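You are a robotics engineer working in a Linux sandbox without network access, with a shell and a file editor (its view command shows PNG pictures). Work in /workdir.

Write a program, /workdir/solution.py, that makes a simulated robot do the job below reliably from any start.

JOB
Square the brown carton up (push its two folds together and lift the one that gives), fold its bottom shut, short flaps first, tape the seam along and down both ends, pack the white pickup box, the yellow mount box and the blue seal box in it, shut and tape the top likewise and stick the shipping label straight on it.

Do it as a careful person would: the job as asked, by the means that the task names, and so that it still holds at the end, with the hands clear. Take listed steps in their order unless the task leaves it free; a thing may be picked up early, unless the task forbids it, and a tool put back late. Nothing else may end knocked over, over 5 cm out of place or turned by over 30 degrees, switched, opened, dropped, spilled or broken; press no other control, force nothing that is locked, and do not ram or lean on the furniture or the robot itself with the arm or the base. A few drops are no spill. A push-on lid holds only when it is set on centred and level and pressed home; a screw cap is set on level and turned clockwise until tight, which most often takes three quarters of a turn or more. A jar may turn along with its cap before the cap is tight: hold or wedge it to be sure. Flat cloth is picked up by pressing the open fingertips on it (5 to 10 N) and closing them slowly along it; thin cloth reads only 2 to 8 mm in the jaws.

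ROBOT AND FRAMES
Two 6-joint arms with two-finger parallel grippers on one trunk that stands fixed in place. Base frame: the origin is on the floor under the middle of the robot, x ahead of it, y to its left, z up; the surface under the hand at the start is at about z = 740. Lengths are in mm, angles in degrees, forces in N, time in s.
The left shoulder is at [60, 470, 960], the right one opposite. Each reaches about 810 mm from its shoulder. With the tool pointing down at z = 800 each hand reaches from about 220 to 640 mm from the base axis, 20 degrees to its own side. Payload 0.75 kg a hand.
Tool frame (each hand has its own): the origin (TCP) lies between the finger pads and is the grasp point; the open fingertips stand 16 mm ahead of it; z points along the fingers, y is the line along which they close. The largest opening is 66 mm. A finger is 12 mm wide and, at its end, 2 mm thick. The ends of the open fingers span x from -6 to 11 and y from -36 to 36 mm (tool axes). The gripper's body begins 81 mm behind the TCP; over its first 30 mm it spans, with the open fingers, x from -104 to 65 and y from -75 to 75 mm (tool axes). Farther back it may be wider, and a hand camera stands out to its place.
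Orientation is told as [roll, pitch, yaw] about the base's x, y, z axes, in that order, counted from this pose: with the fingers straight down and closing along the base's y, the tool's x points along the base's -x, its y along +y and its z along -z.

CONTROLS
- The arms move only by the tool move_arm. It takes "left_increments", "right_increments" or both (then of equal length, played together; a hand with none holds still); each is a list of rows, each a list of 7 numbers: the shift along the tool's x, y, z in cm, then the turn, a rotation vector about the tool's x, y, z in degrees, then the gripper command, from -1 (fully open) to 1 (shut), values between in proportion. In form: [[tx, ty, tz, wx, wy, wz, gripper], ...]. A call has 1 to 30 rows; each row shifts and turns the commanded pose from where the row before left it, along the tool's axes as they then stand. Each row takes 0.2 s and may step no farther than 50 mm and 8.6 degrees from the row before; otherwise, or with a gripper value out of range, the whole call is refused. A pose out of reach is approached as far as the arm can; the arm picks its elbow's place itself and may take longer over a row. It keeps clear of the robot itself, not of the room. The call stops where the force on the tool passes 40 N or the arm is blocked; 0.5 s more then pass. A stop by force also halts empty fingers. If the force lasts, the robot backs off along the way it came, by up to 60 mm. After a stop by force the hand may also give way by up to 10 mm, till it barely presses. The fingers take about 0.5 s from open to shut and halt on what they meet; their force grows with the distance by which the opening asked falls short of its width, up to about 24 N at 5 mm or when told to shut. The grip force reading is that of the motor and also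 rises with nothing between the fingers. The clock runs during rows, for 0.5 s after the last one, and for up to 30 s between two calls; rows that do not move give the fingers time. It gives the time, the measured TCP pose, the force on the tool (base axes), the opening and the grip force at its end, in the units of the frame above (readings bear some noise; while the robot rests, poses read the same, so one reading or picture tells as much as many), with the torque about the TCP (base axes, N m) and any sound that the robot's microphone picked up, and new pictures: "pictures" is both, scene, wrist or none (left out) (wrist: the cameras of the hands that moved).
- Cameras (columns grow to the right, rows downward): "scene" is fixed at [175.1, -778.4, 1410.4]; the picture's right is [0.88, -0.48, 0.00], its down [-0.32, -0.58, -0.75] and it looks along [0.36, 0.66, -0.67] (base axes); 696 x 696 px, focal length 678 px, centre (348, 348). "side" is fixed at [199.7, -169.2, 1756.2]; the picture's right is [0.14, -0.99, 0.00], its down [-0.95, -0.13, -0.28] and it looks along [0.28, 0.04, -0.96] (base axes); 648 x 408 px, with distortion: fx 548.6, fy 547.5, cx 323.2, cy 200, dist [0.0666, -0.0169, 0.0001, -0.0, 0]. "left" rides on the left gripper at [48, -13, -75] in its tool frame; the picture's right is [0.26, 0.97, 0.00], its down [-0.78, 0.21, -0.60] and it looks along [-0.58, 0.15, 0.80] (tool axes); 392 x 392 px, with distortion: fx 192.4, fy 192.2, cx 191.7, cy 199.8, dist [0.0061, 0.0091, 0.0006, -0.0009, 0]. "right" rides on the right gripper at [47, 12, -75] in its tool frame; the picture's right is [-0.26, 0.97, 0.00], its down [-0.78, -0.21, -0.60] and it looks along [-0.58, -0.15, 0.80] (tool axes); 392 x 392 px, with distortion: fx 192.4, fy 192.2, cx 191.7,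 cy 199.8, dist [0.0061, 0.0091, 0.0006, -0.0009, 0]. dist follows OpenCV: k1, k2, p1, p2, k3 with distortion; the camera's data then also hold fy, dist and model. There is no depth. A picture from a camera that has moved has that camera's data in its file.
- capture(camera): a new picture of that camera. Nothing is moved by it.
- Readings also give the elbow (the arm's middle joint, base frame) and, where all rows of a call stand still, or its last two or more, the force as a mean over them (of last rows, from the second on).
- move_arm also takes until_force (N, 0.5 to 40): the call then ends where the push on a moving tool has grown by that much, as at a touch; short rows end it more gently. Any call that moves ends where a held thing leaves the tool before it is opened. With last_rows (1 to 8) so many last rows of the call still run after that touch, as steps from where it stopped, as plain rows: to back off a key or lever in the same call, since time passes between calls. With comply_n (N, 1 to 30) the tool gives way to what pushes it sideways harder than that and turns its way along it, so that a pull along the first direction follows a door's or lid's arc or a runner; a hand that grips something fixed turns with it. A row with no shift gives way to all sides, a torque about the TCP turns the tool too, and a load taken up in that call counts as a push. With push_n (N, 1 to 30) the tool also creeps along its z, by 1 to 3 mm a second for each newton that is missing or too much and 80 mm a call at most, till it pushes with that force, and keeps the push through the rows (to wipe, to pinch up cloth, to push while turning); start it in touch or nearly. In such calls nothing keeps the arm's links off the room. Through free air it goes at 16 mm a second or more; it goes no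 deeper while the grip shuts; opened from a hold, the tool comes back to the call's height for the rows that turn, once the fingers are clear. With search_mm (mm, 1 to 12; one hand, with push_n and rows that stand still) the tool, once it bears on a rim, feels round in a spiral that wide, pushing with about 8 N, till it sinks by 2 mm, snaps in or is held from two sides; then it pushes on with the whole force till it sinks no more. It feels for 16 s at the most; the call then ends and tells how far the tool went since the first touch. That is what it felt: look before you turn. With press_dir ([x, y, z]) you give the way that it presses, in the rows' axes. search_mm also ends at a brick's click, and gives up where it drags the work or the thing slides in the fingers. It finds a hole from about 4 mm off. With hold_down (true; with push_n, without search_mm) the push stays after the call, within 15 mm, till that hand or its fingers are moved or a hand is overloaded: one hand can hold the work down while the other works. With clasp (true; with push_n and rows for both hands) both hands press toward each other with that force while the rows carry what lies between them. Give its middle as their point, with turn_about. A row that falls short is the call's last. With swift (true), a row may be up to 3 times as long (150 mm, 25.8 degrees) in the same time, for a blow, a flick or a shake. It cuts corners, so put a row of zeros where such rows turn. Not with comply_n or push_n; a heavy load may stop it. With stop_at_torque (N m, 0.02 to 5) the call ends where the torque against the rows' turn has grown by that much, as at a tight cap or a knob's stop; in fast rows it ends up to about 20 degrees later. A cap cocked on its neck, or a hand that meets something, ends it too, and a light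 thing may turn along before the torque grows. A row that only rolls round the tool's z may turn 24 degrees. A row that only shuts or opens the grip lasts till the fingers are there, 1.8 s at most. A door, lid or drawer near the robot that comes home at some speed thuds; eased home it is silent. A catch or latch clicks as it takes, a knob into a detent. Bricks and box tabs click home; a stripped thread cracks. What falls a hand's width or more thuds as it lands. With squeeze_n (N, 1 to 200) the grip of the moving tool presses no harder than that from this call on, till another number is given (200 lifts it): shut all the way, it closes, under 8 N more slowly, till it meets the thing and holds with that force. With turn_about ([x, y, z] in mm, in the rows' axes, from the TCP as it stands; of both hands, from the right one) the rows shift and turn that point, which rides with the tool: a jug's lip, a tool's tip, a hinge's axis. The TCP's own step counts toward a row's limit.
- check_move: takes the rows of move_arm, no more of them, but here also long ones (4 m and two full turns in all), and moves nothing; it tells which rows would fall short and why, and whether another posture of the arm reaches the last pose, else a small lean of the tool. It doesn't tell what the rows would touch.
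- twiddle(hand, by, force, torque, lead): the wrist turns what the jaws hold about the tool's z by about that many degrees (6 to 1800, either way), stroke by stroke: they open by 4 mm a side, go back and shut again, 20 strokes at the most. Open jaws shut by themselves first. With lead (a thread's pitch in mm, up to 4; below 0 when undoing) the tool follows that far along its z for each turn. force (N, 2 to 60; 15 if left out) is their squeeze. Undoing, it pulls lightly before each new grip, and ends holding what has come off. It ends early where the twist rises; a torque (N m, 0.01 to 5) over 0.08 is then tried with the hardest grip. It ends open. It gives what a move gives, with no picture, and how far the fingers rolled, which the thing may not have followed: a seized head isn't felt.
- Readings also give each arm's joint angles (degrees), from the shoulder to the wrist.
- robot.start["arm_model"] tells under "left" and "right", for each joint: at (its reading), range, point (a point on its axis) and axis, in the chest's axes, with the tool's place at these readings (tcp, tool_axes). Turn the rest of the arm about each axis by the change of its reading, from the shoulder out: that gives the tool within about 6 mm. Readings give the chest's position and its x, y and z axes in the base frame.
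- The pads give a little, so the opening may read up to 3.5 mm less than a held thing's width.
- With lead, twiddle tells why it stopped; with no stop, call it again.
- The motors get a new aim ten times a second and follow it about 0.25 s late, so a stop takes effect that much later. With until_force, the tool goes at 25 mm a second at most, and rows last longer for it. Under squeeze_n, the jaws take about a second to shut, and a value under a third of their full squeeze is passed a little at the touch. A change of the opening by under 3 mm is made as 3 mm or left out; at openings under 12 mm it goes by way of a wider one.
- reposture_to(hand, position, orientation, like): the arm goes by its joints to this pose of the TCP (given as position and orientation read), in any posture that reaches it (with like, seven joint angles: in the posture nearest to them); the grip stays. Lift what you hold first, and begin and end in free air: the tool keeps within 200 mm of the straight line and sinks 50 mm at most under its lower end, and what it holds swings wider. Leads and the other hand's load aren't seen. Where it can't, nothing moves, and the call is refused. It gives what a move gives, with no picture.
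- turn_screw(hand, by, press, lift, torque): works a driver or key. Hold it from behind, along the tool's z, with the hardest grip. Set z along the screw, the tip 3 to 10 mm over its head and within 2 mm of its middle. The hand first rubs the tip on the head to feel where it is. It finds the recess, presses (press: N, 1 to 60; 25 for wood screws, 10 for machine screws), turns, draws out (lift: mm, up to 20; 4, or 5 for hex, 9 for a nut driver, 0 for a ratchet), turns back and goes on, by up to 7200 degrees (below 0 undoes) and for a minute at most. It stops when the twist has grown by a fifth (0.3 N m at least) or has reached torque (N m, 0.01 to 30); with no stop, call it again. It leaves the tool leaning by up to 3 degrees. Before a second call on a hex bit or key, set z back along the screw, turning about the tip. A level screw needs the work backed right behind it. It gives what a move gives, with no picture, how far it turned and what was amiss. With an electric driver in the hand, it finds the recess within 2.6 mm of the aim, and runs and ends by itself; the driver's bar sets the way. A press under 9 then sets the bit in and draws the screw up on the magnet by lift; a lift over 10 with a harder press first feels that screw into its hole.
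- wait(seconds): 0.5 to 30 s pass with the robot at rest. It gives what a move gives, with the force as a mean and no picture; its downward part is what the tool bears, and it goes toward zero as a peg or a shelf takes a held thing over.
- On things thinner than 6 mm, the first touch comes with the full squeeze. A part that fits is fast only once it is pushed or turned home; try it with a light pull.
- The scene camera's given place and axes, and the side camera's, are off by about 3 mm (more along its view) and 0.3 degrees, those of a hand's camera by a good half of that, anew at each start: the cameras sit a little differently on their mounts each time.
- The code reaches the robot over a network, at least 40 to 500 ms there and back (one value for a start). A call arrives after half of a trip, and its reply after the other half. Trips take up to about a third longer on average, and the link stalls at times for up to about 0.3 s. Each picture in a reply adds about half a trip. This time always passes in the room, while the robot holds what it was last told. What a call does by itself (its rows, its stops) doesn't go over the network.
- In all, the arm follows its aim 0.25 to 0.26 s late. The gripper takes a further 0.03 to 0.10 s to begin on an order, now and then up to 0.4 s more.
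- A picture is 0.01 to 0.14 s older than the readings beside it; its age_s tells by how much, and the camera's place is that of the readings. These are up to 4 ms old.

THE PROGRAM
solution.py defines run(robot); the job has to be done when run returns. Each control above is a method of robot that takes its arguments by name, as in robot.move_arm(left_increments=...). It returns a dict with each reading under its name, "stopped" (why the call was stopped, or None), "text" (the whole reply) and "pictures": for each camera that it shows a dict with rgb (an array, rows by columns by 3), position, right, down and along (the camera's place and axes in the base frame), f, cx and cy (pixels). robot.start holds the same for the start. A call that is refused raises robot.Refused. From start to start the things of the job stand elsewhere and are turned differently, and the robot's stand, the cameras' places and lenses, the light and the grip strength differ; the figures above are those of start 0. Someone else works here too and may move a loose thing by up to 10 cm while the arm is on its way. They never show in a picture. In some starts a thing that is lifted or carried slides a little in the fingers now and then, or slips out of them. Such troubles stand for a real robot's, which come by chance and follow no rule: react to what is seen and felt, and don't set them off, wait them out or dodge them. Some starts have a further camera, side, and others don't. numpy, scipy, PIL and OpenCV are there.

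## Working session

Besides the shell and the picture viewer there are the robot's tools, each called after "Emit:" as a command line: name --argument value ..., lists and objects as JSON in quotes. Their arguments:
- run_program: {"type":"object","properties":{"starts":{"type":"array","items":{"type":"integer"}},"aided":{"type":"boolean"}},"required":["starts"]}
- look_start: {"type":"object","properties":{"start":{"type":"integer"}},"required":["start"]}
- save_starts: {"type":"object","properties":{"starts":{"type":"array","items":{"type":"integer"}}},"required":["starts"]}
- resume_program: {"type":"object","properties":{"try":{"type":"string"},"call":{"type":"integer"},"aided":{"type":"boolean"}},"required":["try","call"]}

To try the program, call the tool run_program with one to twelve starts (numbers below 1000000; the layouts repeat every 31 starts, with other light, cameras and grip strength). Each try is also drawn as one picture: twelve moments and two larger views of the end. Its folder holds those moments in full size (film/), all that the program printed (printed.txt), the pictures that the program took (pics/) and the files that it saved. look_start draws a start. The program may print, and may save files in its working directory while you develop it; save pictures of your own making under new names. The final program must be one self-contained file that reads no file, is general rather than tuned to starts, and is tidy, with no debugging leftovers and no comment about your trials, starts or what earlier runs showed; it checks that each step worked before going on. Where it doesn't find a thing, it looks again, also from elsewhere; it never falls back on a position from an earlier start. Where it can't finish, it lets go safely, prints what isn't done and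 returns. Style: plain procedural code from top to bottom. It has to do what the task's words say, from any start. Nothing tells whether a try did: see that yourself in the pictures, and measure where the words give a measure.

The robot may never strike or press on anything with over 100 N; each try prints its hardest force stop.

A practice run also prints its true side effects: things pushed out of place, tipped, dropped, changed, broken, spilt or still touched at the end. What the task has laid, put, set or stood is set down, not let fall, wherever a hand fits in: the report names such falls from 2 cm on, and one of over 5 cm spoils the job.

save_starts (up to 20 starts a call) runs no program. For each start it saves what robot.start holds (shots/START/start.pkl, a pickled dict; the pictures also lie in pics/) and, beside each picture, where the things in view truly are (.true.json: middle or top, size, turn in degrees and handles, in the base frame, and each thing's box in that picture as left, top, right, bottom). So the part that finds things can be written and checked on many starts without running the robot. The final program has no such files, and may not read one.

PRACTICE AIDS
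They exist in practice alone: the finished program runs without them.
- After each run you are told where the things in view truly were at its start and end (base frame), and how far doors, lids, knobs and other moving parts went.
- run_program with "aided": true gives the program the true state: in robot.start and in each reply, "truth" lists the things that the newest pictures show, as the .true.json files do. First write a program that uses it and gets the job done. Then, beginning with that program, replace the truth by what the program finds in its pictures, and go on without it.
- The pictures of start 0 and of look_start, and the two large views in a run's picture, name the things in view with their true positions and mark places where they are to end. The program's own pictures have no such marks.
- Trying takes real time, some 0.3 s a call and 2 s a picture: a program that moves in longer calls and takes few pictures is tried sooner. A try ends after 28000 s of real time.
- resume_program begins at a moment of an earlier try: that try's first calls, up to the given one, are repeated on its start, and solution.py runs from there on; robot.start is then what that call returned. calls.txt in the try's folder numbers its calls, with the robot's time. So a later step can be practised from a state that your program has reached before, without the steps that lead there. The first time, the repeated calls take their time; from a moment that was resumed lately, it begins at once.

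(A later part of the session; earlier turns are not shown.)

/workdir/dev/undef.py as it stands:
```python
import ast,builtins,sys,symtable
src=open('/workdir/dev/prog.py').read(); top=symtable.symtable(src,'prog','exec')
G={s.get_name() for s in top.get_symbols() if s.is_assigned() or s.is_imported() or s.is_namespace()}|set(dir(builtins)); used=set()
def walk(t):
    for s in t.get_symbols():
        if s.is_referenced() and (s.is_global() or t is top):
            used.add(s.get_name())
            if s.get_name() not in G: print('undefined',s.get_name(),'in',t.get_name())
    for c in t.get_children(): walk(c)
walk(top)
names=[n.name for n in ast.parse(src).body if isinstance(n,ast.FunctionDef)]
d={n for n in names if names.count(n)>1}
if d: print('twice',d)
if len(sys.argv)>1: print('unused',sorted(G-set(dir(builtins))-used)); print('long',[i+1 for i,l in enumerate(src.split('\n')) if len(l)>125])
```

```bash
cd /workdir; cat dev/h.py; cat dev/l; cat solution.py; cat dev/build.sh
```

```text
# dev harness: taps the robot, logs, keeps views and truth, checkpoints
import os; os.environ['OMP_NUM_THREADS']=os.environ['OPENBLAS_NUM_THREADS']='1'
import sys,os,pickle,time,traceback,copy,glob,numpy as np,cv2
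cv2.setNumThreads(1)
sys.path.insert(0,'/workdir/dev')
import prog as P, lay
from scipy.spatial.transform import Rotation as Rot
np.set_printoptions(suppress=True,precision=0,linewidth=250)
D=dict(calls=0,truth={},first={},views=[],log=[],clock=0.,tag='',last={},scene=set())
def fmt(x):
    if isinstance(x,(float,np.floating)): return '%.2f'%x if abs(x)<1.5 else '%.0f'%x
    if isinstance(x,(np.ndarray,tuple,list)): return '['+' '.join('%.0f'%v if not isinstance(v,str) else v for v in np.ravel(x))+']'
    return str(x)
def log(*a):
    with open('log.txt','a') as f: f.write('%d %.0f '%(D['calls'],D['clock'])+' '.join(map(fmt,a))+'\n')
P.say=lambda t:log('SAY',t)
class Tap:
    def __init__(s,r): s.r=r; s.start=r.start; s.Refused=r.Refused; s.see(r.start)
    def see(s,r):
        D['clock']=r.get('clock',D['clock'])
        if r.get('truth') and (r.get('pictures') or not D['last']):
            D['last']={t['name']:t for t in r['truth']}; D['truth'].update(D['last'])
            if D['tag'] in('','find_things'):
                for k,t in D['last'].items(): D['first'].setdefault(k,t)
    def __getattr__(s,n):
        def f(**k):
            r=getattr(s.r,n)(**k); D['calls']+=1; s.see(r)
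            D['log'].append((D['calls'],n,D['tag'],{a:b for a,b in r.items() if a not in('pictures','text','truth')},{s:a.sent.copy() for s,a in P.arms.items()}))
            if r.get('stopped'): log('STOP',r['stopped'][:100])
            if r.get('heard') and 'rip' not in str(r['heard']): log('heard',str(r['heard'])[:60])
            return r
        return f
def true_carton(t=None):
    t=t or D['last']; X,Y,Z=np.eye(3); th=next((t['brown carton %s wall'%n]['now'] for n in('left','right') if 'brown carton %s wall'%n in t),87)
    e=np.array([P.cos(th),0,P.sin(th)]); n=np.array([-e[2],0,e[0]]); A=[];B=[]
    for k,m in {'front':-75*e-1.75*Z,'back':75*e+1.75*Z,'left':-110*X+1.75*n,'right':110*X-1.75*n}.items():
        w=t.get('brown carton' if k=='front' else f'brown carton {k} wall')
        if w: A.append(m); B.append(w['centre'])
        for end,s in(('bottom',-1),('top',1)):
            w=t.get(f'brown carton {k} {end} flap')
            if w and 'pivot' in w: A.append(m+s*Y*P.HINGE[k]); B.append(w['pivot'])
    if len(A)<3: return None,th
    A=np.array(A);B=np.array(B,float); R=Rot.align_vectors(B-B.mean(0),A-A.mean(0))[0].as_matrix(); return P.pose(B.mean(0)-R@A.mean(0),R),th
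def carton_text():
    K,th=true_carton(); t=D['last']
    return 'true '+(fmt(P.place_of(K))+' z%.0f'%K[2,3] if K is not None else '')+' sk%.0f '%th+' '.join(n[13]+n.split()[3][0].upper()+'%.0f'%v['now'] for n,v in sorted(t.items(),key=lambda x:x[0].split()[::-1]) if 'flap' in n and 'now' in v and abs(v['now'])>1.5)
def scene(tag=''):
    p=P.world.robot.capture(camera='scene')['pictures']['scene']; cv2.imwrite('s%04d_%s.jpg'%(D['calls'],tag.replace(' ','_')),p['rgb'][...,::-1]); log('scene',tag,carton_text())
def note(*a):
    x=()
    if a[0]==P.CARTON: x=(carton_text(),)
    elif a[0] in lay.NAMES:
        F=lay.frame(D['truth'],a[0])
        if F is not None:
            e=a[1]-P.place_of(F); e[2]=P.wrap(e[2],360 if a[0]==P.GUN else 90 if 'blue' in a[0] else 180); x=('err',e)
    log(*a,*x)
    if a[0] in D['scene']: scene(a[0])
P.note=note
_snap=P.snapshot
def snapshot(side,*a,**k):
    v=_snap(side,*a,**k); w=P.SimpleNamespace(**{k:x for k,x in vars(v).items() if k not in('colour','red','green','blue','hidden')})
    w.truth=D['last']; w.tag=D['tag']; w.call=D['calls']; w.hold=getattr(P.arms[side],'hold',None); w.carton=copy.deepcopy(P.things.get(P.CARTON)); D['views'].append(w); return v
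P.snapshot=snapshot
def state(): return dict(arms=P.arms,things=P.things,mounting=P.mounting,world={k:v for k,v in vars(P.world).items() if k!='robot'},calls=D['calls'],truth=D['truth'],first=D['first'])
def wrapf(name):
    f=getattr(P,name)
    def g(*a,**k):
        old,D['tag']=D['tag'],name; log('>>',name,*[x for x in a if isinstance(x,str)]); pickle.dump(state(),open('ck%d.pkl'%D['calls'],'wb'))
        try: return f(*a,**k)
        finally: D['tag']=old
    setattr(P,name,g); P.STEPS[:]=[(s[0],g if s[1] is f else s[1],*s[2:]) for s in P.STEPS]
for n in 'find_things make_room pick put drag push_folds_together overbend stand_up swing fold_short_flaps shut_long_flaps run_tape tip_over spread_long_flaps pack stick_label put_gun_back recover search'.split():
    if hasattr(P,n): wrapf(n)
def restore(robot,run,call):
    d=pickle.load(open(glob.glob(f'/workdir/runs/{run}*')[0]+f'/ck{call}.pkl','rb'))
    P.arms.update(d['arms']); P.things.update(d['things']); P.mounting.update(d['mounting']); vars(P.world).update(d['world']); P.world.robot=robot
    D.update(calls=call,truth=d['truth'],first=d['first'],tag='resumed')
def steps(a,b=None):
    for s in P.STEPS[a:b]: s[1]()
def guard(f):
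    def run(robot):
        t=time.time(); r=Tap(robot)
        try: f(r)
        except Exception as e:
            tb=traceback.extract_tb(sys.exc_info()[2]); log('ERROR',str([(x.name,x.lineno) for x in tb[1:] if x.name!='g']),repr(e))
            try: scene('error')
            except Exception: pass
        log('end, real %.0f s, cpu %.0f'%(time.time()-t,time.process_time())); pickle.dump(dict(state(),views=D['views'],log=D['log']),open('data.pkl','wb'))
    return run
#!/bin/bash
# l RUN[_startN] [grep pattern] [tail]
for d in /workdir/runs/$1*; do echo "== $(basename $d)"; grep -E "${2:-.}" $d/log.txt | cut -c1-${W:-170} | tail -${3:-60}; done
import sys; sys.path.insert(0,'/workdir/dev')
from h import *
@guard
def run(robot):
    P.wake(robot); steps(0,4)
#!/bin/bash
cd /workdir/dev; cat p/*.py > prog.py; python3 undef.py $1
```

```bash
cd /workdir; cat dev/p/0_geometry.py dev/p/1_0motion.py
```

```text
"""Erects a flat carton, tapes its bottom, packs three boxes, tapes its top and labels it.

Lengths are in mm, angles in degrees and forces in N. Poses are 4x4 matrices in the base frame.
Everything is found with the two hand cameras, after the arms have been calibrated on the flat carton.
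"""
from itertools import product
from types import SimpleNamespace

import cv2
import numpy as np
from scipy.ndimage import gaussian_filter, map_coordinates
from scipy.spatial import cKDTree
from scipy.spatial.transform import Rotation


class Trouble(Exception):
    """A step did not work."""


# ---------------------------------------------------------------- geometry

X, Y, Z = np.eye(3)


def sin(angle):
    return np.sin(np.radians(angle))


def cos(angle):
    return np.cos(np.radians(angle))


def wrap(angle, period=360):
    return (angle + period / 2) % period - period / 2


def bearing(vector):
    return np.degrees(np.arctan2(vector[1], vector[0]))


def norm(vector):
    return float(np.linalg.norm(vector))


def unit(vector):
    return np.asarray(vector, float) / norm(vector)


def rx(angle):
    c, s = cos(angle), sin(angle)
    return np.array([[1, 0, 0], [0, c, -s], [0, s, c]])


def ry(angle):
    c, s = cos(angle), sin(angle)
    return np.array([[c, 0, s], [0, 1, 0], [-s, 0, c]])


def rz(angle):
    c, s = cos(angle), sin(angle)
    return np.array([[c, -s, 0], [s, c, 0], [0, 0, 1]])


def rotation(vector):
    return cv2.Rodrigues(np.radians(np.asarray(vector, float)))[0]


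def rotation_vector(matrix):
    return Rotation.from_matrix(matrix).as_rotvec(degrees=True)


def axes(z, y):
    """The orientation with this z axis whose y axis is nearest to y."""
    z = unit(z)
    y = unit(y - z * np.dot(y, z))
    return np.column_stack([np.cross(y, z), y, z])


def pose(position=(0, 0, 0), orientation=np.eye(3)):
    matrix = np.eye(4)
    matrix[:3, :3], matrix[:3, 3] = orientation, position
    return matrix


def turned(orientation, about=(0, 0, 0)):
    return pose(about - orientation @ about, orientation)


def inverse(frame):
    return pose(-frame[:3, :3].T @ frame[:3, 3], frame[:3, :3].T)


def shifted(frame, shift):
    return pose(frame[:3, 3] + shift, frame[:3, :3])


def apply(frame, points):
    return np.asarray(points, float) @ frame[:3, :3].T + frame[:3, 3]


def blend(a, b, share):
    turn = rotation_vector(a[:3, :3].T @ b[:3, :3])
    return pose(a[:3, 3] + (b[:3, 3] - a[:3, 3]) * share, a[:3, :3] @ rotation(turn * share))


def shares(count):
    return np.arange(1, count + 1) / count


# A solid is a cuboid, given as the pose of its middle and its half sizes.
CORNERS = np.array(list(product((-1, 1), repeat=3)), float)
EDGES = np.array([(a, b) for a in range(8) for b in range(a) if np.abs(CORNERS[a] - CORNERS[b]).sum() == 2])


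def cuboid(low, high, frame=np.eye(4)):
    return frame @ pose(np.add(low, high) / 2), np.abs(np.subtract(high, low)) / 2


def placed(frame, solids):
    return [(frame @ middle, half) for middle, half in solids]


def corners(solids):
    return np.array([apply(middle, CORNERS * half) for middle, half in solids])


def wire(solids, spacing):
    """Points along the edges of the solids."""
    return np.vstack([np.linspace(box[a], box[b], int(norm(box[a] - box[b]) / spacing) + 2)
                      for box in corners(solids) for a, b in EDGES])


def gap(points, solids):
    """The least distance of the points from the solids; below zero where one is inside."""
    least = 999.0
    for middle, half in solids:
        out = np.abs((points - middle[:3, 3]) @ middle[:3, :3]) - half
        least = min(least, (np.linalg.norm(np.maximum(out, 0), axis=1) + np.minimum(out.max(1), 0)).min())
    return least


# ---------------------------------------------------------------- the arms' build

LEFT, RIGHT = SIDES = ("left", "right")
OTHER = {LEFT: RIGHT, RIGHT: LEFT}
SIGN = {LEFT: -1, RIGHT: 1}
SHOULDER = {LEFT: np.array([60.0, 470, 960]), RIGHT: np.array([60.0, -470, 960])}
UPPER_ARM, FOREARM, HAND = np.array([60.0, 0, 300]), 300.0, 199.7
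REACH = norm(UPPER_ARM) + FOREARM
LIMITS = np.array([[-175, 175], [-104, 70], [2, 178], [-175, 175], [-105, 126], [-175, 175]], float)
STIFFNESS = np.array([70, 230, 350, 55, 200, 10.0])  # N m per radian
TOOL_AXES = np.array([[0, 0, 1.0], [0, 1, 0], [-1, 0, 0]])
DOWN = np.diag([-1.0, 1, -1])
OPEN = 66.0
mounting = {side: np.eye(4) for side in SIDES}  # how far each arm stands off its nominal place

# Points of the hand, in the tool's frame.
TIP, PAD, TIP_EDGE = np.array([3.5, 0, 16]), np.array([3.5, 0, 10]), np.array([9.5, 0, 16])
HAND_BODY = np.vstack([
    wire([cuboid((-43, -75, -102), (27, 75, -81)), cuboid((36, -24, -95), (62, 24, -68)),
          cuboid((-123, -33, -137), (-60, 33, -93))], 10),
    wire([cuboid((-45, -32, -170), (28, 32, -102)), cuboid((-28, -28, -225), (28, 28, -170))], 28)])
FINGER = np.vstack([np.vstack([np.linspace(tip, (x, y, -50), 10), np.linspace((x, y, -58), (x, y, -74), 3)])
                    for tip, x, y in (((-2.5, 0, 16), -33, 0), ((9.5, 0, 16), 26, 0),
                                      ((-2.5, 2, 16), -33, 27), ((9.5, 2, 16), 26, 27))])


def hand_points(opening):
    finger = FINGER + Y * opening / 2
    return np.vstack([HAND_BODY, finger, finger * (1, -1, 1)])


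def chain(side, joints):
    """The tool's pose, and a point on each joint's axis with that axis."""
    s = SIGN[side]
    waist = rz(s * joints[0])
    upper = waist @ ry(joints[1])
    fore = upper @ ry(joints[2] - 90)
    rolled = fore @ rx(s * joints[3])
    bent = rolled @ ry(joints[4])
    elbow = SHOULDER[side] + upper @ UPPER_ARM
    wrist = elbow + FOREARM * fore[:, 0]
    tool = pose(wrist + HAND * bent[:, 0], bent @ rx(s * joints[5]) @ TOOL_AXES)
    points = np.array([SHOULDER[side], SHOULDER[side], elbow, wrist, wrist, wrist])
    spindles = np.array([s * Z, waist[:, 1], waist[:, 1], s * fore[:, 0], rolled[:, 1], s * bent[:, 0]])
    return mounting[side] @ tool, apply(mounting[side], points), spindles


def tool_pose(side, joints):
    return chain(side, joints)[0]


def joints_for(side, tool, near=None):
    """The joint angles for a tool pose, or None where it is too far away."""
    s, tool = SIGN[side], inverse(mounting[side]) @ tool
    wrist = apply(tool, -HAND * Z) - SHOULDER[side]
    out, span, upper = norm(wrist[:2]), norm(wrist), norm(UPPER_ARM)
    if span > REACH - 0.5:
        return None
    inner = np.degrees(np.arccos(min(1, (upper ** 2 + span ** 2 - FOREARM ** 2) / (2 * upper * span))))
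    rise = bearing((out, wrist[2])) + inner
    shoulder = bearing(UPPER_ARM[::2]) - rise
    pitch = -bearing((out - upper * cos(rise), wrist[2] - upper * sin(rise)))
    m = (rz(bearing(wrist)) @ ry(pitch)).T @ tool[:3, :3] @ TOOL_AXES.T
    bend, roll, spin = np.degrees(np.arccos(np.clip(m[0, 0], -1, 1))), bearing((-m[2, 0], m[1, 0])), bearing(m[0, :0:-1])
    both = [np.array([s * bearing(wrist), shoulder, pitch + 90 - shoulder,
                      s * wrap(roll + flip), way * bend, s * wrap(spin + flip)]) for flip, way in ((0, 1), (180, -1))]
    if near is None:
        return both[0] if abs(both[0][3]) < 125 else both[1]
    return min((near + wrap(joints - near) for joints in both), key=lambda joints: np.abs(joints - near).sum())


def margin(joints):
    """How far the joints are from their limits."""
    return -99.0 if joints is None else np.minimum(joints - LIMITS[:, 0], LIMITS[:, 1] - joints).min()


def aimed(point, z, y, at=TIP):
    """The tool pose with these z and y axes that puts the hand's point `at` on `point`."""
    orientation = axes(z, y)
    return pose(point - orientation @ at, orientation)


def leaning(point, tilt, towards, roll=0, at=TIP):
    """The tool pose that points `tilt` off straight down, at the bearing `towards`, with `at` on `point`."""
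    orientation = rz(towards) @ ry(-tilt) @ DOWN @ rz(roll)
    return pose(point - orientation @ at, orientation)


def eased(side, tool, spare=12, most=64):
    """The pose, leant towards the shoulder about the fingertips as far as the reach needs."""
    tip = apply(tool, TIP)
    hinge = np.cross(unit((tip - SHOULDER[side]) * (1, 1, 0)), Z)
    for angle in range(most):
        leant = turned(rotation(hinge * angle), tip) @ tool
        if norm(apply(inverse(mounting[side]) @ leant, -HAND * Z) - SHOULDER[side]) < REACH - spare:
            return leant
    return tool


# ---------------------------------------------------------------- moving the arms

TABLE = 740.0
FIXTURES = {"stand": cuboid((-420, -700, 735), (178, 700, 835)), "table": cuboid((-500, -1500, 640), (1500, 1500, TABLE))}
REST = np.array([5.0, -15, 85, 0, 100, 5])

# What is known of the arms and of the things on the table; run() fills these in.
world = SimpleNamespace(robot=None)
arms = {}
things = {}


def say(text):
    print(text, flush=True)


def take_readings(reply):
    for side, arm in arms.items():
        if side + "_position" in reply:
            turn = Rotation.from_euler("xyz", reply[side + "_orientation"], degrees=True).as_matrix()
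            coarse = np.delete(reply[side + "_joint angles"], 2)
            fine = joints_for(side, mounting[side] @ pose(reply[side + "_position"], turn @ DOWN), coarse)
            arm.read = fine if fine is not None and np.abs(fine - coarse).max() < 1.5 else coarse
            arm.opening, arm.force = reply[side + "_opening"], np.array(reply[side + "_force"])
    return reply


def joints_now(side):
    return arms[side].read + arms[side].offset


def joints_aimed(side):
    return arms[side].sent + arms[side].offset


def tool_now(side):
    return tool_pose(side, joints_now(side))


def tool_aimed(side):
    return tool_pose(side, joints_aimed(side))


def rows_for(side, poses):
    """The rows of move_arm that lead through the poses, and the joint angles that they end with."""
    arm, rows = arms[side], []
    joints = arm.sent
    for goal in poses:
        before, joints = joints, joints_for(side, eased(side, goal, 2, 15), joints + arm.offset)
        if joints is None or margin(joints - arm.offset) < 0:
            raise Trouble(f"the {side} hand cannot reach {np.round(goal[:3, 3])}")
        joints = joints - arm.offset
        step = inverse(tool_pose(side, before)) @ tool_pose(side, joints)
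        rows.append([float(v) for v in (*step[:3, 3] / 10, *rotation_vector(step[:3, :3]), 1 - 2 * arm.jaws / OPEN)])
    return rows, joints


def apart(a, b, step, turn):
    return max(norm(b[:3, 3] - a[:3, 3]) / step, norm(rotation_vector(a[:3, :3].T @ b[:3, :3])) / turn)


def move(*stages, step=30, turn=7, pause=0, **options):
    """Moves through the stages, each a pose for one hand or both, and gives what was heard on the way."""
    last, path, heard = {side: tool_aimed(side) for side in stages[0]}, [], ""
    for stage in stages:
        count = int(max(apart(last[side], stage[side], step, turn) for side in last)) + 1
        path += [{side: blend(last[side], stage[side], share) for side in last} for share in shares(count)]
        last = stage
    path += [last] * pause
    for first in range(0, len(path), 30):
        plans = {side: rows_for(side, [stage[side] for stage in path[first:first + 30]]) for side in last}
        reply = take_readings(world.robot.move_arm(**{side + "_increments": plans[side][0] for side in last}, **options))
        heard += str(reply.get("heard") or "")
        stopped = reply["stopped"] or next((key for key in reply if "out of reach" in key), None)
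        for side in last:
            arm = arms[side]
            arm.sent = arm.read.copy() if stopped else joints_for(side, tool_pose(side, plans[side][1]), arm.read)
        if stopped and "held thing" in stopped and all(arms[side].load is None for side in last):
            done = min(range(first, min(first + 30, len(path))),
                       key=lambda i: sum(apart(tool_now(side), path[i][side], step, turn) for side in last))
            return heard + move(*path[min(done + 1, len(path) - 1):], step=step + 1, turn=turn + 0.1, **options)
        if stopped:
            raise Trouble(stopped)
    return heard


def settle(goals, within=1.5, tries=2):
    """Takes out the sag and the friction by which the soft arms fall short of their aim."""
    for _ in range(tries):
        better = {}
        for side, goal in goals.items():
            joints = joints_for(side, goal, joints_now(side))
            if norm(goal[:3, 3] - tool_now(side)[:3, 3]) > within and joints is not None:
                better[side] = tool_pose(side, joints_aimed(side) + joints - joints_now(side))
        if better:
            move(better)


def go(*stages, **options):
    move(*stages, **options)
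    settle(stages[-1])


def pushing(side, tool, force, at=TIP):
    """The aim that makes the soft arm push with this force at the hand's point `at` when it stands at `tool`."""
    tool = eased(side, tool, 6, 15)
    joints = joints_for(side, tool, joints_aimed(side))
    if joints is None:
        raise Trouble(f"the {side} hand cannot reach {np.round(tool[:3, 3])}")
    _, points, spindles = chain(side, joints)
    torques = np.cross(spindles, apply(tool, at) - points) @ force / 1000
    return tool_pose(side, joints + np.degrees(torques / STIFFNESS))


def jaws(sides, opening, squeeze=200):
    for side in sides:
        arms[side].jaws = float(np.clip(opening, 0, OPEN))
    move({side: tool_aimed(side) for side in sides}, pause=2, squeeze_n=squeeze)


def raised(goals, height):
    return {side: shifted(goal, height * Z) for side, goal in goals.items()}


def withdraw(sides, shift):
    move({side: eased(side, shifted(tool_aimed(side), shift), 2) for side in sides})


def obstacles(but=()):
    return [solid for name, solid in FIXTURES.items() if name not in but] + [
        solid for name, thing in things.items() if name not in but and thing.frame is not None
        for solid in placed(thing.frame, thing.solids)]


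def arm_points(side, joints):
    """Points of the hand with its load, and points along the middle of the arm's links."""
    tool, points, _ = chain(side, joints)
    hand = hand_points(max(arms[side].opening, arms[side].jaws))
    if arms[side].load is not None:
        hand = np.vstack([hand, arms[side].load])
    return apply(tool, hand), np.vstack([np.linspace(points[2], points[3], 12), np.linspace(points[1], points[2], 8)])


def clearance(side, postures, solids, other=None):
    """The least room that the arm has in these postures, from the solids and from the other arm."""
    hand, links = (np.vstack(part) for part in zip(*(arm_points(side, joints) for joints in postures)))
    far_hand, far_links = map(cKDTree, arm_points(OTHER[side], joints_now(OTHER[side]) if other is None else other))
    room = [gap(hand, solids), gap(links, solids) - 30]
    for tree, points, thickness in ((far_hand, hand, 0), (far_hand, links, 30), (far_links, hand, 30), (far_links, links, 60)):
        room.append(tree.query(points, distance_upper_bound=thickness + 60)[0].min() - thickness)
    return min(room)


def between(a, b):
    return [a + (b - a) * share for share in shares(int(np.abs(b - a).max() / 4.5) + 1)]


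def room_for(stages, but=()):
    """The least room that the arms have in the stages, from their joints' limits and from everything known."""
    solids, least = obstacles(but), 999
    for stage in stages:
        postures = {side: joints_for(side, tool) for side, tool in stage.items()}
        least = min(least, *(4 * (margin(joints) - 3) for joints in postures.values()))
        if least < 0:
            break
        least = min(least, *(clearance(side, [joints], solids, postures.get(OTHER[side], REST))
                             for side, joints in postures.items()))
    return least


def travel(side, goal, but=(), want=25):
    """Takes a hand to a pose, or to a posture, by a way that keeps clear of everything known."""
    start, end = joints_aimed(side), goal if goal.ndim == 1 else joints_for(side, goal)
    if margin(end) < 0:
        raise Trouble(f"the {side} hand cannot reach {np.round(goal[:3, 3])}")
    solids = obstacles(but)
    if clearance(side, [end], solids) < 2:
        raise Trouble(f"the {side} hand has no room where it is to go")
    want = min(want, clearance(side, [start, end], solids) - 2)

    def retreats(joints):
        tool = tool_pose(side, joints)
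        back = unit((SHOULDER[side] - tool[:3, 3]) * (1, 1, 0))
        shifts = (60 * Z, 140 * Z, 90 * (back + Z), 200 * back + 130 * Z, 100 * back + 240 * Z, -70 * tool[:3, 2])
        vias = [joints_for(side, eased(side, shifted(tool, shift)), joints) for shift in shifts]
        return [[]] + [[via] for via in vias if margin(via) > 6]

    routes = [[start, *a, *middle, *b, end] for a in retreats(start) for b in retreats(end) for middle in ([], [REST])]
    known, best, most = {}, None, -999
    for route in sorted(routes, key=lambda r: np.abs(np.diff(r, axis=0)).max(1).sum()):
        room = 999
        for a, b in zip(route, route[1:]):
            if room > most:
                key = a.tobytes() + b.tobytes()
                if key not in known:
                    known[key] = clearance(side, between(a, b), solids)
                room = min(room, known[key])
        if room > most:
            best, most = route, room
        if most >= want:
            break
    if most < min(want, 4):
        raise Trouble(f"the {side} hand finds no free way")
    move(*({side: tool_pose(side, joints)} for a, b in zip(best, best[1:]) for joints in between(a, b)), step=46, turn=8.2)


def rest(*sides):
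    for side in sides:
        if np.abs(joints_aimed(side) - REST).max() > 8:
            travel(side, REST)


def bring(stage, but=()):
    """Takes both hands to their poses, first the one to which the other is less in the way."""
    for side in sorted(stage, key=lambda side: -clearance(side, [joints_for(side, stage[side], REST)], [])):
        if clearance(side, [joints_for(side, stage[side])], []) < 25:
            rest(OTHER[side])
        travel(side, stage[side], but)


def wake(robot):
    world.robot, world.packed = robot, []
    things.clear()
    for side in SIDES:
        mounting[side] = np.eye(4)
        arms[side] = SimpleNamespace(offset=np.zeros(6), held=None, load=None, jaws=OPEN)
    take_readings(robot.start)
    for side, arm in arms.items():
        arm.sent = arm.read.copy()
        arm.lens = arm.mount = inverse(tool_now(side)) @ camera_in(robot.start["pictures"][side])
```

```bash
cd /workdir; cat dev/p/1a_shapes.py dev/p/4_handling.py dev/p/5_erect.py
```

```text
# ---------------------------------------------------------------- the things' shapes

# The carton's own frame: x along the front wall, y towards the far end, z towards the back wall.
LONG, SHORT, FLAP, CARD = 220.0, 150.0, 75.0, 3.5
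HINGE = {"front": 50.5, "right": 47.0, "back": 50.5, "left": 47.0}  # of a wall's flaps, from the wall's middle
OPEN_END, FAR_END = -1, 1  # the end that is being worked on, and the other one
FLAT = 2.0


def carton_shape(skew=90.0, flaps=None):
    """Walls and flaps; skew is the angle between the walls and flaps gives the angle of each (wall, end) that is bent."""
    across = SHORT * np.array([cos(skew), 0, sin(skew)])
    corner = -(across + LONG * X) / 2
    walls = {"front": (pose(corner), LONG), "right": (pose(corner + LONG * X, ry(-skew)), SHORT),
             "back": (pose(-corner, ry(180)), LONG), "left": (pose(corner + across, ry(180 - skew)), SHORT)}
    solids = []
    for name, (frame, length) in walls.items():
        solids.append(cuboid((0, -HINGE[name], -CARD), (length, HINGE[name], 0), frame))
        for end in (OPEN_END, FAR_END):
            hinge = pose(end * HINGE[name] * Y, rx(end * (flaps or {}).get((name, end), 0)))
            solids.append(cuboid((3, 0, -CARD), (length - 3, end * FLAP, 0), frame @ hinge))
    return solids


def disc(centre, radius, low, high, slices=8):
    half = radius * np.array([cos(90 / slices), sin(90 / slices)])
    return [cuboid((*-half, low), (*half, high), pose((*centre, 0), rz(180 * k / slices))) for k in range(slices)]


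def standing(size):
    return [cuboid((-size[0] / 2, -size[1] / 2, 0), (size[0] / 2, size[1] / 2, size[2]))]


def on_table(x, y, yaw):
    return pose((x, y, TABLE), rz(yaw))


def place_of(frame):
    return np.array([*frame[:2, 3], bearing(frame[:2, 0])])


def carton_frame(place, upright, solids):
    """The frame of a carton that lies on its front wall, or stands on its far end, at this x, y and yaw."""
    attitude = pose(orientation=rx(-90 * upright))
    return on_table(*place) @ shifted(attitude, -corners(placed(attitude, solids))[..., 2].min() * Z)


def set_carton(place=None):
    carton = things[CARTON]
    carton.solids = carton_shape(carton.skew, carton.flaps)
    carton.frame = carton_frame(place_of(carton.frame) if place is None else place, carton.upright, carton.solids)


# All other things have their frame on the table, under their middle.
CARTON, GUN, FEEDER, LEAFLET = "brown carton", "tape gun", "label feeder", "leaflet"
BOXES = {"white box": (110, 40, 34), "yellow box": (85, 46, 40), "blue box": (56, 56, 30)}
FLAT_SHAPE = placed(pose((CARD + SHORT * sin(FLAT) / 2) * Z), carton_shape(FLAT))

LABEL = cuboid((-57, -38, 74.5), (57, 38, 75))
GUN_RED = disc((37, 7.5), 37.8, 52.5, 53.5) + [cuboid((-151, -31.5, 15), (-21.5, -9, 42))]
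ROLLER, ROLLER_RADIUS = np.array([141.5, -50.5, 29]), 12.0
SHAPES = {
    GUN: disc((37, 7.5), 55, 0, 58, 4) + [cuboid((-153, -31, 14), (-22, -9, 44)), cuboid((-45, -40, 0), (125, 0, 4)),
                                          cuboid((90, -45, 0), (135, -20, 56)), *disc(ROLLER[:2], ROLLER_RADIUS, 0, 56, 2)],
    FEEDER: [cuboid((-33, -60, 0), (85, 60, 75)), LABEL],
    LEAFLET: [cuboid((0, -212, 0), (110, 212, 325), pose(orientation=ry(35))), cuboid((0, -212, 0), (195, 212, 20))],
    **{name: standing(size) for name, size in BOXES.items()}}



# ---------------------------------------------------------------- picking up and putting down

GRIP_DEPTH = 13
GUN_HANDLE = 22


def gun_hold(droop=40):
    """The gun's frame in the tool's; it is gripped at a slant, and can pivot between the pads."""
    return pose(orientation=ry(-droop) @ np.diag([1.0, -1, -1])) @ pose((48, 20, -24))


def holds_for(name):
    """The ways to hold a thing, each as its frame in the tool's frame."""
    if name == GUN:
        return [gun_hold()]
    length, width, height = BOXES[name]
    hold = pose((TIP[0] + (length - width) / 8, 0, TIP[2] - GRIP_DEPTH + height), DOWN)
    return [hold @ pose(orientation=rz(turn)) for turn in range(0, 360, 90 if length == width else 180)]


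def grasp_room(name, side, frame, hold):
    tool = frame @ inverse(hold)
    return room_for([{side: tool}, {side: shifted(tool, 45 * Z)}], [name, "table"])


def over(side, tool, height):
    return eased(side, shifted(tool, height * Z))


def gripping(side, width):
    return width - 6 < arms[side].opening < width + 4


def pick(name, side, later=lambda hold: 999):
    """Takes a thing up; later(hold) tells how much room that hold leaves where the thing is to go."""
    thing, arm = things[name], arms[side]
    width = GUN_HANDLE if name == GUN else BOXES[name][1]
    jaws([side], OPEN)
    for _ in range(4):
        inspect(name, side)
        hold = max(holds_for(name), key=lambda hold: min(grasp_room(name, side, thing.frame, hold), later(hold)))
        tool = thing.frame @ inverse(hold)
        travel(side, over(side, tool, 70))
        go({side: shifted(tool, (45 if name == GUN else 32) * Z)}, step=15)
        middle = thing.frame[:2, 3]
        frame = locate(name, [snapshot(side)], (middle - 200, middle + 200), 0.45)
        if frame is not None and norm(frame[:2, 3] - middle) < 10:
            tool = min((frame @ inverse(other) for other in holds_for(name)), key=lambda other: apart(other, tool, 1, 1))
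            go({side: shifted(tool, 25 * Z)}, step=10)
            lower(side, tool)
            if tool_now(side)[2, 3] < tool[2, 3] + 7:
                jaws([side], 0, 200 if name == GUN else 10)
                if gripping(side, width):
                    arm.held, arm.hold, arm.origin = name, hold, tool @ hold
                    arm.load, thing.frame = apply(hold, wire(thing.solids, 15)), None
                    move({side: over(side, tool, 60)}, step=10)
                    return
                jaws([side], OPEN)
        move({side: over(side, tool, 70)}, step=20)
    raise Trouble(f"the {name} could not be gripped")


def lower(side, tool):
    """Takes the hand straight to a pose near by, with the allowance for sag that its aim has now."""
    move({side: shifted(tool, tool_aimed(side)[:3, 3] - tool_now(side)[:3, 3])}, step=7)


def let_go(side, opening=OPEN):
    arm = arms[side]
    things[arm.held].frame = on_table(*place_of(tool_now(side) @ arm.hold))
    arm.held = arm.load = None
    jaws([side], opening)


def put(side, frame):
    """Sets the held thing down on the table."""
    arm = arms[side]
    tool = frame @ inverse(arm.hold)
    travel(side, over(side, tool, 100 if arm.held == GUN else 70))
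    go({side: shifted(tool, (60 if arm.held == GUN else 20) * Z)}, step=15)
    move({side: tool}, step=8)
    if tool_now(side)[2, 3] > tool[2, 3] + 3:
        lower(side, shifted(tool, -2 * Z))
    let_go(side)
    move({side: shifted(tool, 35 * Z)}, {side: over(side, tool, 80)}, step=15)


def free_place(name, side, zones):
    """The nearest place for a thing that is on the table, out of the zones, and where the hand can get at it."""
    thing, solids = things[name], obstacles([name, "table"]) + zones
    x, y, yaw = place_of(thing.frame)
    outline_of_thing, choice = wire(thing.solids, 25), []
    turns = range(-45, 46, 15) if name == GUN else (0, 45, 90, 135)
    for spot in product(range(200, 660, 20), range(-640, 641, 20), yaw + np.array(turns)):
        if 180 < norm(spot[:2] - SHOULDER[side][:2]) < 530 and inside_table(spot) > 45:
            choice.append((norm(np.subtract(spot, (x, y, yaw))), spot))
    for room, (_, spot) in product((28, 12), sorted(choice)):
        frame = on_table(*spot)
        if (gap(apply(frame, outline_of_thing), solids) > room
                and min(map(inside_table, footprint(frame, thing.solids))) > 10
                and max(grasp_room(name, side, frame, hold) for hold in holds_for(name)) > room / 2):
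            return frame
    raise Trouble(f"there is no free place for the {name}")


def clear(zones):
    """Moves the boxes and the gun that are in the zones out of them."""
    for name in (GUN, *BOXES):
        thing = things[name]
        if name not in world.packed and gap(apply(thing.frame, wire(thing.solids, 10)), zones) < 0:
            side = LEFT if name == GUN else side_of(thing.frame[:2, 3] + (0, 100))
            rest(OTHER[side])
            frame = free_place(name, side, zones)
            pick(name, side, lambda hold: grasp_room(name, side, frame, hold))
            put(side, frame)


# ---------------------------------------------------------------- erecting the carton

ACROSS = -90.0  # the carton's yaw when its long walls face the robot


def carton_views(sides):
    carton, views = things[CARTON], []
    middle = carton.frame[:3, 3]
    for side in sides:
        tilt = 15 if carton.skew < 15 else 45
        views.append(look_at(side, middle, tilt, bearing(middle - SHOULDER[side]), 290))
        if OTHER[side] in sides:
            rest(side)
    return views


def fit_carton(views, starts, slack=1.0):
    """Fits the carton's place, its skew and its bent flaps to the views, beginning at each x, y, yaw and skew."""
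    carton = things[CARTON]
    bent = [flap for flap, angle in carton.flaps.items() if angle < 75]

    def shape(values):
        solids = carton_shape(values[3], {**carton.flaps, **dict(zip(bent, values[4:]))})
        return placed(carton_frame(values[:3], carton.upright, solids), solids)

    spread = np.array([15, 15, 5, 1.5 if carton.upright else 8] + [6] * len(bent))
    reaches = (14 * slack, 8, 4, 2.5)
    values, support, in_sight = max((fit_shape(views, brown, shape, [*start, *map(carton.flaps.get, bent)], spread,
                                               reaches=reaches) for start in starts), key=lambda result: result[1])
    note(CARTON, values, support, in_sight)
    if support < 0.6 or in_sight < 60:
        return False
    carton.skew = max(values[3], FLAT)
    carton.flaps.update(zip(bent, values[4:]))
    set_carton(values[:3])
    return True


def measure_carton(skews=()):
    """Finds the carton anew with both hands' cameras; skews are those that it may have besides the last one."""
    carton, views = things[CARTON], []
    place, skews = place_of(carton.frame), (carton.skew, *skews)
    for more in (lambda: carton_views(sorted(SIDES, key=lambda side: np.abs(joints_aimed(side) - REST).max(), reverse=True)),
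                 second_survey):
        views += more()
        if fit_carton(views, [(*place, skew) for skew in skews]):
            return
        shifts = product((-70, 0, 70), (-70, 0, 70), (0,))
        if fit_carton(views, [(*place + shift, skew) for shift in shifts for skew in skews], 2.5):
            return
    raise Trouble("the carton is not as expected")


def pressing_flat(place, sides, lead):
    """Open fingertips on the flat carton; the hands stand side by side when it has turned by `lead` more."""
    frame, spacing = on_table(*place) @ pose(orientation=rz(lead)), 98 * (len(sides) - 1)
    return {side: eased(side, frame @ leaning((SIGN[side] * spacing, -spacing / 4, 3.4 * CARD), 0, 90 + 20 * SIGN[side]))
            for side in sides}


def drag(start, end, sides, lead):
    """Slides the flat carton over the table under the pressing fingertips."""
    stage = pressing_flat(start, sides, lead)
    jaws(sides, OPEN)
    bring({side: over(side, tool, 45) for side, tool in stage.items()})
    go(raised(stage, 12), step=12)
    lags = {side: (tool_aimed(side)[:3, 3] - tool_now(side)[:3, 3]) * (1, 1, 0) for side in sides}
    count = int(max(norm((end - start)[:2]) / 25, abs(end[2] - start[2]) / 10)) + 1
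    for share in (0, *shares(count), 1, 1):
        stage = pressing_flat(start + (end - start) * share, sides, lead)
        move({side: pushing(side, shifted(stage[side], lags[side]), -5.5 * Z) for side in sides}, step=9)
        for side in sides:
            lag = lags[side] + 0.7 * (apply(stage[side], TIP) - apply(tool_now(side), TIP)) * (1, 1, 0)
            lags[side] = lag / max(1, norm(lag) / 45)
    move({side: pushing(side, tool_now(side), -4 * Z) for side in sides}, step=12)
    move({side: over(side, tool_now(side), 50) for side in sides}, step=15)
    set_carton(end)


def next_drag(start, goal, but=()):
    """The stroke that takes the flat carton nearest to its goal, of those that have room."""
    solids, edges, choice = obstacles([CARTON, "table", "stand", *but]), wire(FLAT_SHAPE[::3] + FLAT_SHAPE[1::3], 40), []
    turn = np.clip(goal[2] - start[2], -35, 35)
    for along, sideways, turning, sides in product((1, 0.5, 0), (1, 0.5, 0), (1, 0.5, 0), (SIDES, [RIGHT], [LEFT])):
        end = start + np.array([along, sideways, 0]) * (goal - start) + (0, 0, turning * turn)
        if (len(sides) == 2 or not turning) and norm((end - start) * (1, 1, 4)) > 8:
            choice.append((norm((goal - end) * (1, 1, 4)) + 20 * (len(sides) == 1), end, sides))
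    for _, end, sides in sorted(choice, key=lambda entry: entry[0]):
        places, lead = np.linspace(start, end, 4), ACROSS - (start[2] + end[2]) / 2
        stages = [pressing_flat(place, sides, lead) for place in places]
        if (max(abs(tool[2, 2] + 1) for stage in stages for tool in stage.values()) < 1 - cos(12)
                and min(gap(apply(on_table(*place), edges), solids) for place in places[1:]) > 3
                and room_for(stages, [CARTON, "table", *but]) > 10):
            return end, sides, lead
    raise Trouble("the flat carton cannot be slid into place")


def slide_into_place():
    for _ in range(9):
        measure_carton()
        start = place_of(things[CARTON].frame)
        start[2] = ACROSS + wrap(start[2] - ACROSS)
        if (np.abs(world.flat_place - start) < (12, 15, 5)).all():
            return
        drag(start, *next_drag(start, world.flat_place))
    raise Trouble("the flat carton does not follow the fingers")


def left_fold(place, skew):
    """The frame on the table under the fold at the left end of the front wall."""
    return on_table(*place) @ pose(-(LONG + SHORT * cos(skew)) / 2 * X)


def at_left_fold(fold, x, z):
    return fold @ leaning((x - 3, 0, z), 50, 0, 90, at=TIP - 2 * Y)


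def at_right_fold(fold, x, z):
    return fold @ leaning((x + 8.5, -world.dodge, z), 46, 180 - world.dodge, at=TIP_EDGE)


def push_folds_together(force):
    """Squeezes the flat carton between its two folds, lifts the right one and swings it up, sliding it to the middle."""
    fold, width = left_fold(place_of(things[CARTON].frame), FLAT), LONG + SHORT
    slide = np.clip(fold[1, 3] - 85, 0, 120)

    def apart_by(out, z):
        return {LEFT: at_left_fold(fold, -out, z), RIGHT: at_right_fold(fold, width + out, z)}

    def squeeze(x, z, push, slid=0):
        move({LEFT: pushing(LEFT, at_left_fold(fold, slid, -2), (push + 3 * (slid > 0)) * fold[:3, 0]),
              RIGHT: pushing(RIGHT, at_right_fold(fold, x + slid, z), -push * fold[:3, 0])}, step=6)
        note("squeeze", push, *(apply(inverse(fold) @ tool_now(side), TIP) for side in SIDES))

    jaws(SIDES, 0)
    bring(apart_by(15, 70))
    go(apart_by(10, 12))
    move(apart_by(8, -3), step=4)
    for z, push in ((0, 4), (0, 12), (0, force), (10, force), (18, force)):
        squeeze(width, z, push)
    for skew, push in ((14, 16), (22, 11), (32, 7), (45, 4), (60, 3), (75, 2), (88, 2), (97, 2)):
        squeeze(LONG + SHORT * cos(skew), SHORT * sin(skew) - 4, push, slide * max(skew - 45, 0) / 52)
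    move(*({RIGHT: at_right_fold(fold, slide + LONG + out, z)} for out, z in ((15, 150), (45, 165), (60, 200))), step=6)
    move({LEFT: at_left_fold(fold, slide - 20, 15)}, {LEFT: at_left_fold(fold, slide - 70, 110)}, step=15)
    things[CARTON].skew = 38.0
    set_carton(place_of(fold @ pose((slide + (LONG + SHORT * cos(38)) / 2) * X)))


def overbend():
    """Swings the walls well past square, so that they spring back to square."""
    carton = things[CARTON]
    fold, start = left_fold(place_of(carton.frame), carton.skew), min(carton.skew, 85)

    def fork(skew, tilt=18, inward=58, lift=0, push=0, press=0):
        corner = np.array([LONG + 6 + SHORT * cos(skew) - inward, 0, 2 * CARD + SHORT * sin(skew) + lift])
        tool = fold @ leaning(corner, tilt, 180, 90, at=np.array([0, OPEN / 2 + 1, TIP[2]]))
        return {RIGHT: pushing(RIGHT, eased(RIGHT, tool), -push * fold[:3, 0] - press * Z)}

    jaws([LEFT], 0)
    jaws([RIGHT], OPEN)
    bring({LEFT: at_left_fold(fold, -35, 40), **fork(start, inward=45, lift=55)})
    go({LEFT: at_left_fold(fold, -12, 10)})
    move({LEFT: pushing(LEFT, at_left_fold(fold, -4, -3), 2 * fold[:3, 0])}, step=5)
    move(fork(start, inward=45, lift=8), step=8)
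    move(*(fork(skew, lift=6, push=3) for skew in np.linspace(start + 2, 90, 6)), fork(92, push=3, press=10), step=8)
    move({LEFT: at_left_fold(fold, -30, 15)}, {LEFT: at_left_fold(fold, -150, 200)}, step=20)
    rest(LEFT)
    move(*(fork(skew, tilt, 58 - (skew - 90) / 5, push=2, press=8) for skew, tilt in ((110, 18), (125, 15), (142, 11))), step=8)
    note("overbent", apply(inverse(fold) @ tool_now(RIGHT), TIP))
    move(*(fork(skew, tilt, 50, lift) for skew, tilt, lift in ((130, 14, 0), (110, 18, 4), (90, 18, 8), (70, 18, 15), (55, 18, 25))), step=8)
    withdraw([RIGHT], 90 * Z + 50 * fold[:3, 0])
    carton.skew = 85.0
    set_carton(place_of(fold @ pose((LONG + SHORT * cos(85)) / 2 * X)))


def square_up():
    carton = things[CARTON]
    for force in (21, 21, 23, 24, 24, 24):
        if carton.skew < 15:
            slide_into_place()
            push_folds_together(force)
        else:
            overbend()
        measure_carton(skews=(FLAT, 20, 55, 75))
        if carton.skew > 76:
            return
    raise Trouble("the carton does not stay square")


def stand_up():
    """Takes the lying carton by the short flaps of its open end and stands it on its far end."""
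    carton = things[CARTON]
    start = carton.frame
    end = carton_frame((*world.spot, ACROSS), True, carton.solids)
    edge = np.array([0, end[2, 3] - TABLE, -SHORT / 2 - CARD])
    wall = np.array([cos(carton.skew), 0, sin(carton.skew)])

    def pinch(frame, tilt=45, back=0):
        way = sin(tilt) * Y - cos(tilt) * wall
        middle = OPEN_END * (HINGE["left"] + FLAP - 15) * Y - 5 * wall - back * way
        return {side: frame @ aimed(middle + SIGN[side] * (LONG + CARD) / 2 * X, way, np.cross(wall, Y), PAD) for side in SIDES}

    def tipped(angle):
        return end @ turned(rx(angle), edge)

    def carried(share):
        frame = blend(start, tipped(25), share)
        return shifted(frame, (TABLE - apply(frame, edge)[2] + min(15, 60 * share)) * Z)

    jaws(SIDES, 36)
    bring(raised(pinch(start, back=75), 50))
    move(pinch(start, back=75))
    go(pinch(start, back=35))
    go(pinch(start), step=12)
    jaws(SIDES, 0, 10)
    note("pinched", arms[LEFT].opening, arms[RIGHT].opening)
    if not all(0.8 < arms[side].opening < 8 for side in SIDES):
        raise Trouble("a short flap is not between the fingers")
    move(*(pinch(carried(share)) for share in shares(12)), step=20, turn=8)
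    move(pinch(tipped(25)), step=8)
    jaws(SIDES, 0, 3)
    move(*(raised(pinch(tipped(angle), 70 - angle), -4) for angle in (16, 8, 0)), step=8, pause=2)
    jaws(SIDES, 33)
    move({side: eased(side, shifted(tool, (-10, 0, 45)), 2) for side, tool in pinch(end, 85).items()})
    carton.upright = True
    set_carton(place_of(end))
    measure_carton()
```

```bash
cd /workdir; (cd dev; python3 lay.py >/dev/null 2>&1); W=150 dev/l 070_start2 . 70 | head -150
```

```text
== 070_start2
87 153 tape gun [492 221 -104] 0.69 0.78 105 err [5 3 -1]
93 161 >> put left
100 172 >> pick yellow box left
104 178 yellow box [307 228 -35] 0.49 0.73 85 err [1 1 -0]
107 180 yellow box [307 228 -36] 0.33 0.54 72 err [1 1 -1]
107 180 >> search yellow box
141 246 yellow box [285 233 67] 0.40 0.12 199 err [-21 6 -78]
144 251 yellow box [308 229 -35] 0.43 0.63 68 err [2 2 -0]
148 257 yellow box [307 228 -35] 0.72 0.85 55 err [1 1 -0]
154 265 >> put left
161 278 >> pick blue box left
165 283 blue box [305 105 10] 0.43 0.98 49 err [2 1 -0]
169 289 blue box [305 105 9] 0.62 0.82 57 err [2 1 -1]
174 296 >> put left
190 322 brown carton [423 -152 -77 3] 0.99 402 true [422 -154 -77] z746 sk2 
190 322 >> drag
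214 355 brown carton [414 -10 -77 2] 0.99 420 true [413 -11 -78] z746 sk2 
214 355 >> drag
237 396 brown carton [407 -1 -92 3] 0.99 291 true [406 -2 -92] z746 sk2 
237 396 >> push_folds_together
245 416 squeeze 4 [2 -2 4] [374 -3 7]
246 418 squeeze 12 [1 -1 3] [374 -2 7]
247 419 squeeze 21 [1 -1 3] [374 -1 7]
248 420 squeeze 21 [3 -1 4] [373 -3 10]
249 421 squeeze 21 [45 -33 8] [337 -31 24]
250 422 squeeze 16 [35 -22 8] [341 -24 38]
251 424 squeeze 11 [26 -14 8] [344 -19 56]
252 425 squeeze 7 [19 -9 6] [341 -14 77]
253 427 squeeze 4 [11 -4 5] [327 -8 100]
254 429 squeeze 3 [42 -10 6] [325 -7 123]
255 430 squeeze 2 [68 -7 7] [318 -6 139]
256 432 squeeze 2 [92 -7 8] [311 -5 145]
257 433 squeeze 2 [110 -8 8] [304 -6 147]
267 463 brown carton [404 -44 -88 1] 0.99 409 true [403 -46 -88] z746 sk2 
275 478 brown carton [405 -45 -88 2] 0.99 350 true [403 -46 -88] z746 sk2 
275 478 >> drag
297 521 brown carton [404 -2 -88 2] 1.00 242 true [402 -3 -88] z746 sk2 
297 521 >> push_folds_together
304 540 squeeze 4 [0 -2 3] [373 -3 8]
305 541 squeeze 12 [0 -1 3] [373 -2 8]
306 543 squeeze 21 [0 -1 3] [373 -1 8]
307 544 squeeze 21 [1 -1 3] [371 -1 10]
308 545 squeeze 21 [37 -30 7] [329 -32 24]
309 546 squeeze 16 [30 -21 8] [335 -25 37]
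310 547 squeeze 11 [22 -13 8] [338 -19 55]
311 548 squeeze 7 [14 -8 6] [337 -15 76]
312 550 squeeze 4 [11 -5 6] [322 -10 100]
313 552 squeeze 3 [39 -8 7] [322 -9 123]
314 553 squeeze 2 [65 -7 7] [316 -7 138]
315 555 squeeze 2 [90 -8 8] [307 -8 143]
316 556 squeeze 2 [106 -5 8] [300 -7 148]
327 588 brown carton [402 -44 -84 1] 0.97 472 true [401 -45 -84] z746 sk2 
335 602 brown carton [402 -44 -84 2] 0.97 351 true [401 -45 -84] z746 sk2 
335 602 >> drag
356 633 brown carton [405 -7 -87 2] 0.98 255 true [402 -8 -87] z746 sk2 
356 633 >> push_folds_together
364 653 squeeze 4 [-1 -1 4] [372 -2 7]
365 654 squeeze 12 [-1 0 3] [372 -1 7]
366 656 squeeze 23 [-0 1 3] [372 0 7]
367 657 squeeze 23 [-0 1 4] [373 -2 7]
368 658 squeeze 23 [-0 1 3] [373 1 18]
369 659 squeeze 16 [-0 2 3] [372 4 32]
370 660 squeeze 11 [0 2 3] [370 4 51]
371 662 squeeze 7 [-0 3 3] [366 6 74]
372 663 squeeze 4 [-5 6 3] [355 14 100]
373 665 squeeze 3 [2 18 3] [354 20 125]
374 667 STOP stopped in row 5 (left hand): the force on the tool passed its limit at 40 N (the readings are from 
374 667 ERROR [('run', 5), ('steps', 79), ('square_up', 1283), ('push_folds_together', 1244), ('squeeze', 1233), ('move', 323)] Trouble('stopped in ro
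375 667 scene error true [438 -24 -87] z747 sk2 
375 667 end, real 790 s, cpu 15
== 070_start26
0 0 >> find_things
80 146 calibrated [456 -39 -90] 0.98
80 146 label feeder [488 -353 -0] 0.79 0.95 911 err [-2 -3 -0]
80 146 tape gun [524 329 -80] 0.69 0.81 697 err [0 -2 -0]
80 146 leaflet [740 -50 0] 0.88
80 146 white box [378 -411 44] 0.77 0.64 472 err [-2 -3 0]
80 146 yellow box [366 282 -10] 0.54 0.83 421 err [-2 -2 0]
80 146 blue box [386 189 78] 0.74 0.73 511 err [-2 -2 -0]
80 146 >> make_room
80 146 plan 280 [378 3] [456 -39 -90] [405 15 -90] 25
80 146 >> pick tape gun left
84 156 tape gun [525 329 -80] 0.75 0.93 131 err [1 -2 -0]
88 162 tape gun [525 330 -81] 0.67 0.78 122 err [1 -1 -1]
94 171 >> put left
101 181 >> pick yellow box left
105 187 yellow box [366 281 -10] 0.71 0.99 70 err [-2 -3 -0]
109 193 yellow box [366 281 -10] 0.71 0.85 54 err [-2 -3 -0]
115 201 >> put left
121 210 >> pick blue box left
125 215 blue box [386 188 78] 0.78 0.64 58 err [-2 -3 0]
129 221 blue box [386 189 77] 0.71 0.96 56 err [-2 -2 -1]
135 229 >> put left
150 259 brown carton [456 -39 -90 2] 1.00 324 true [459 -36 -90] z746 sk2 
150 259 >> drag
173 305 brown carton [410 15 -88 1] 0.98 255 true [411 18 -88] z746 sk2 
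173 305 >> push_folds_together
181 325 squeeze 4 [1 -3 1] [374 -29 5]
182 327 squeeze 12 [2 -0 1] [373 -28 5]
183 328 squeeze 21 [2 0 1] [373 -29 5]
184 329 squeeze 21 [2 0 1] [373 -29 8]
185 330 squeeze 21 [2 0 1] [372 -27 18]
186 331 squeeze 16 [2 0 1] [369 -27 33]
187 333 squeeze 11 [2 0 1] [365 -29 49]
188 334 squeeze 7 [2 -0 1] [355 -29 72]
189 336 squeeze 4 [1 1 1] [336 -28 98]
190 338 squeeze 3 [31 0 1] [338 -24 125]
191 340 squeeze 2 [63 0 1] [337 -21 143]
192 341 squeeze 2 [95 -2 -0] [328 -21 152]
193 343 squeeze 2 [118 -6 2] [323 -25 152]
204 372 brown carton [401 -88 -91 39] 0.87 375 true [403 -86 -91] z792 sk39 
204 372 >> overbend
217 412 overbent [92 0 105]
228 438 brown carton [405 -69 -91 69] 0.85 402 true [407 -67 -91] z814 sk69 
228 438 >> overbend
242 475 overbent [93 1 105]
253 501 brown carton [409 -83 -92 68] 0.90 391 true [411 -81 -91] z813 sk68 
253 501 >> overbend
268 539 overbent [93 1 105]
279 565 brown carton [413 -93 -92 69] 0.89 394 true [415 -91 -92] z814 sk69 
279 565 >> overbend
292 602 overbent [95 1 105]
303 628 brown carton [417 -105 -93 69] 0.86 378 true [419 -103 -92] z814 sk69 
303 628 >> overbend
318 667 overbent [93 1 105]
329 692 brown carton [422 -119 -93 69] 0.89 382 true [423 -117 -92] z813 sk69 
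329 692 ERROR [('run', 5), ('steps', 79), ('square_up', 1289)] Trouble('the carton does not stay square')
330 692 scene error true [423 -117 -92] z814 sk69 
330 692 end, real 877 s, cpu 13
```

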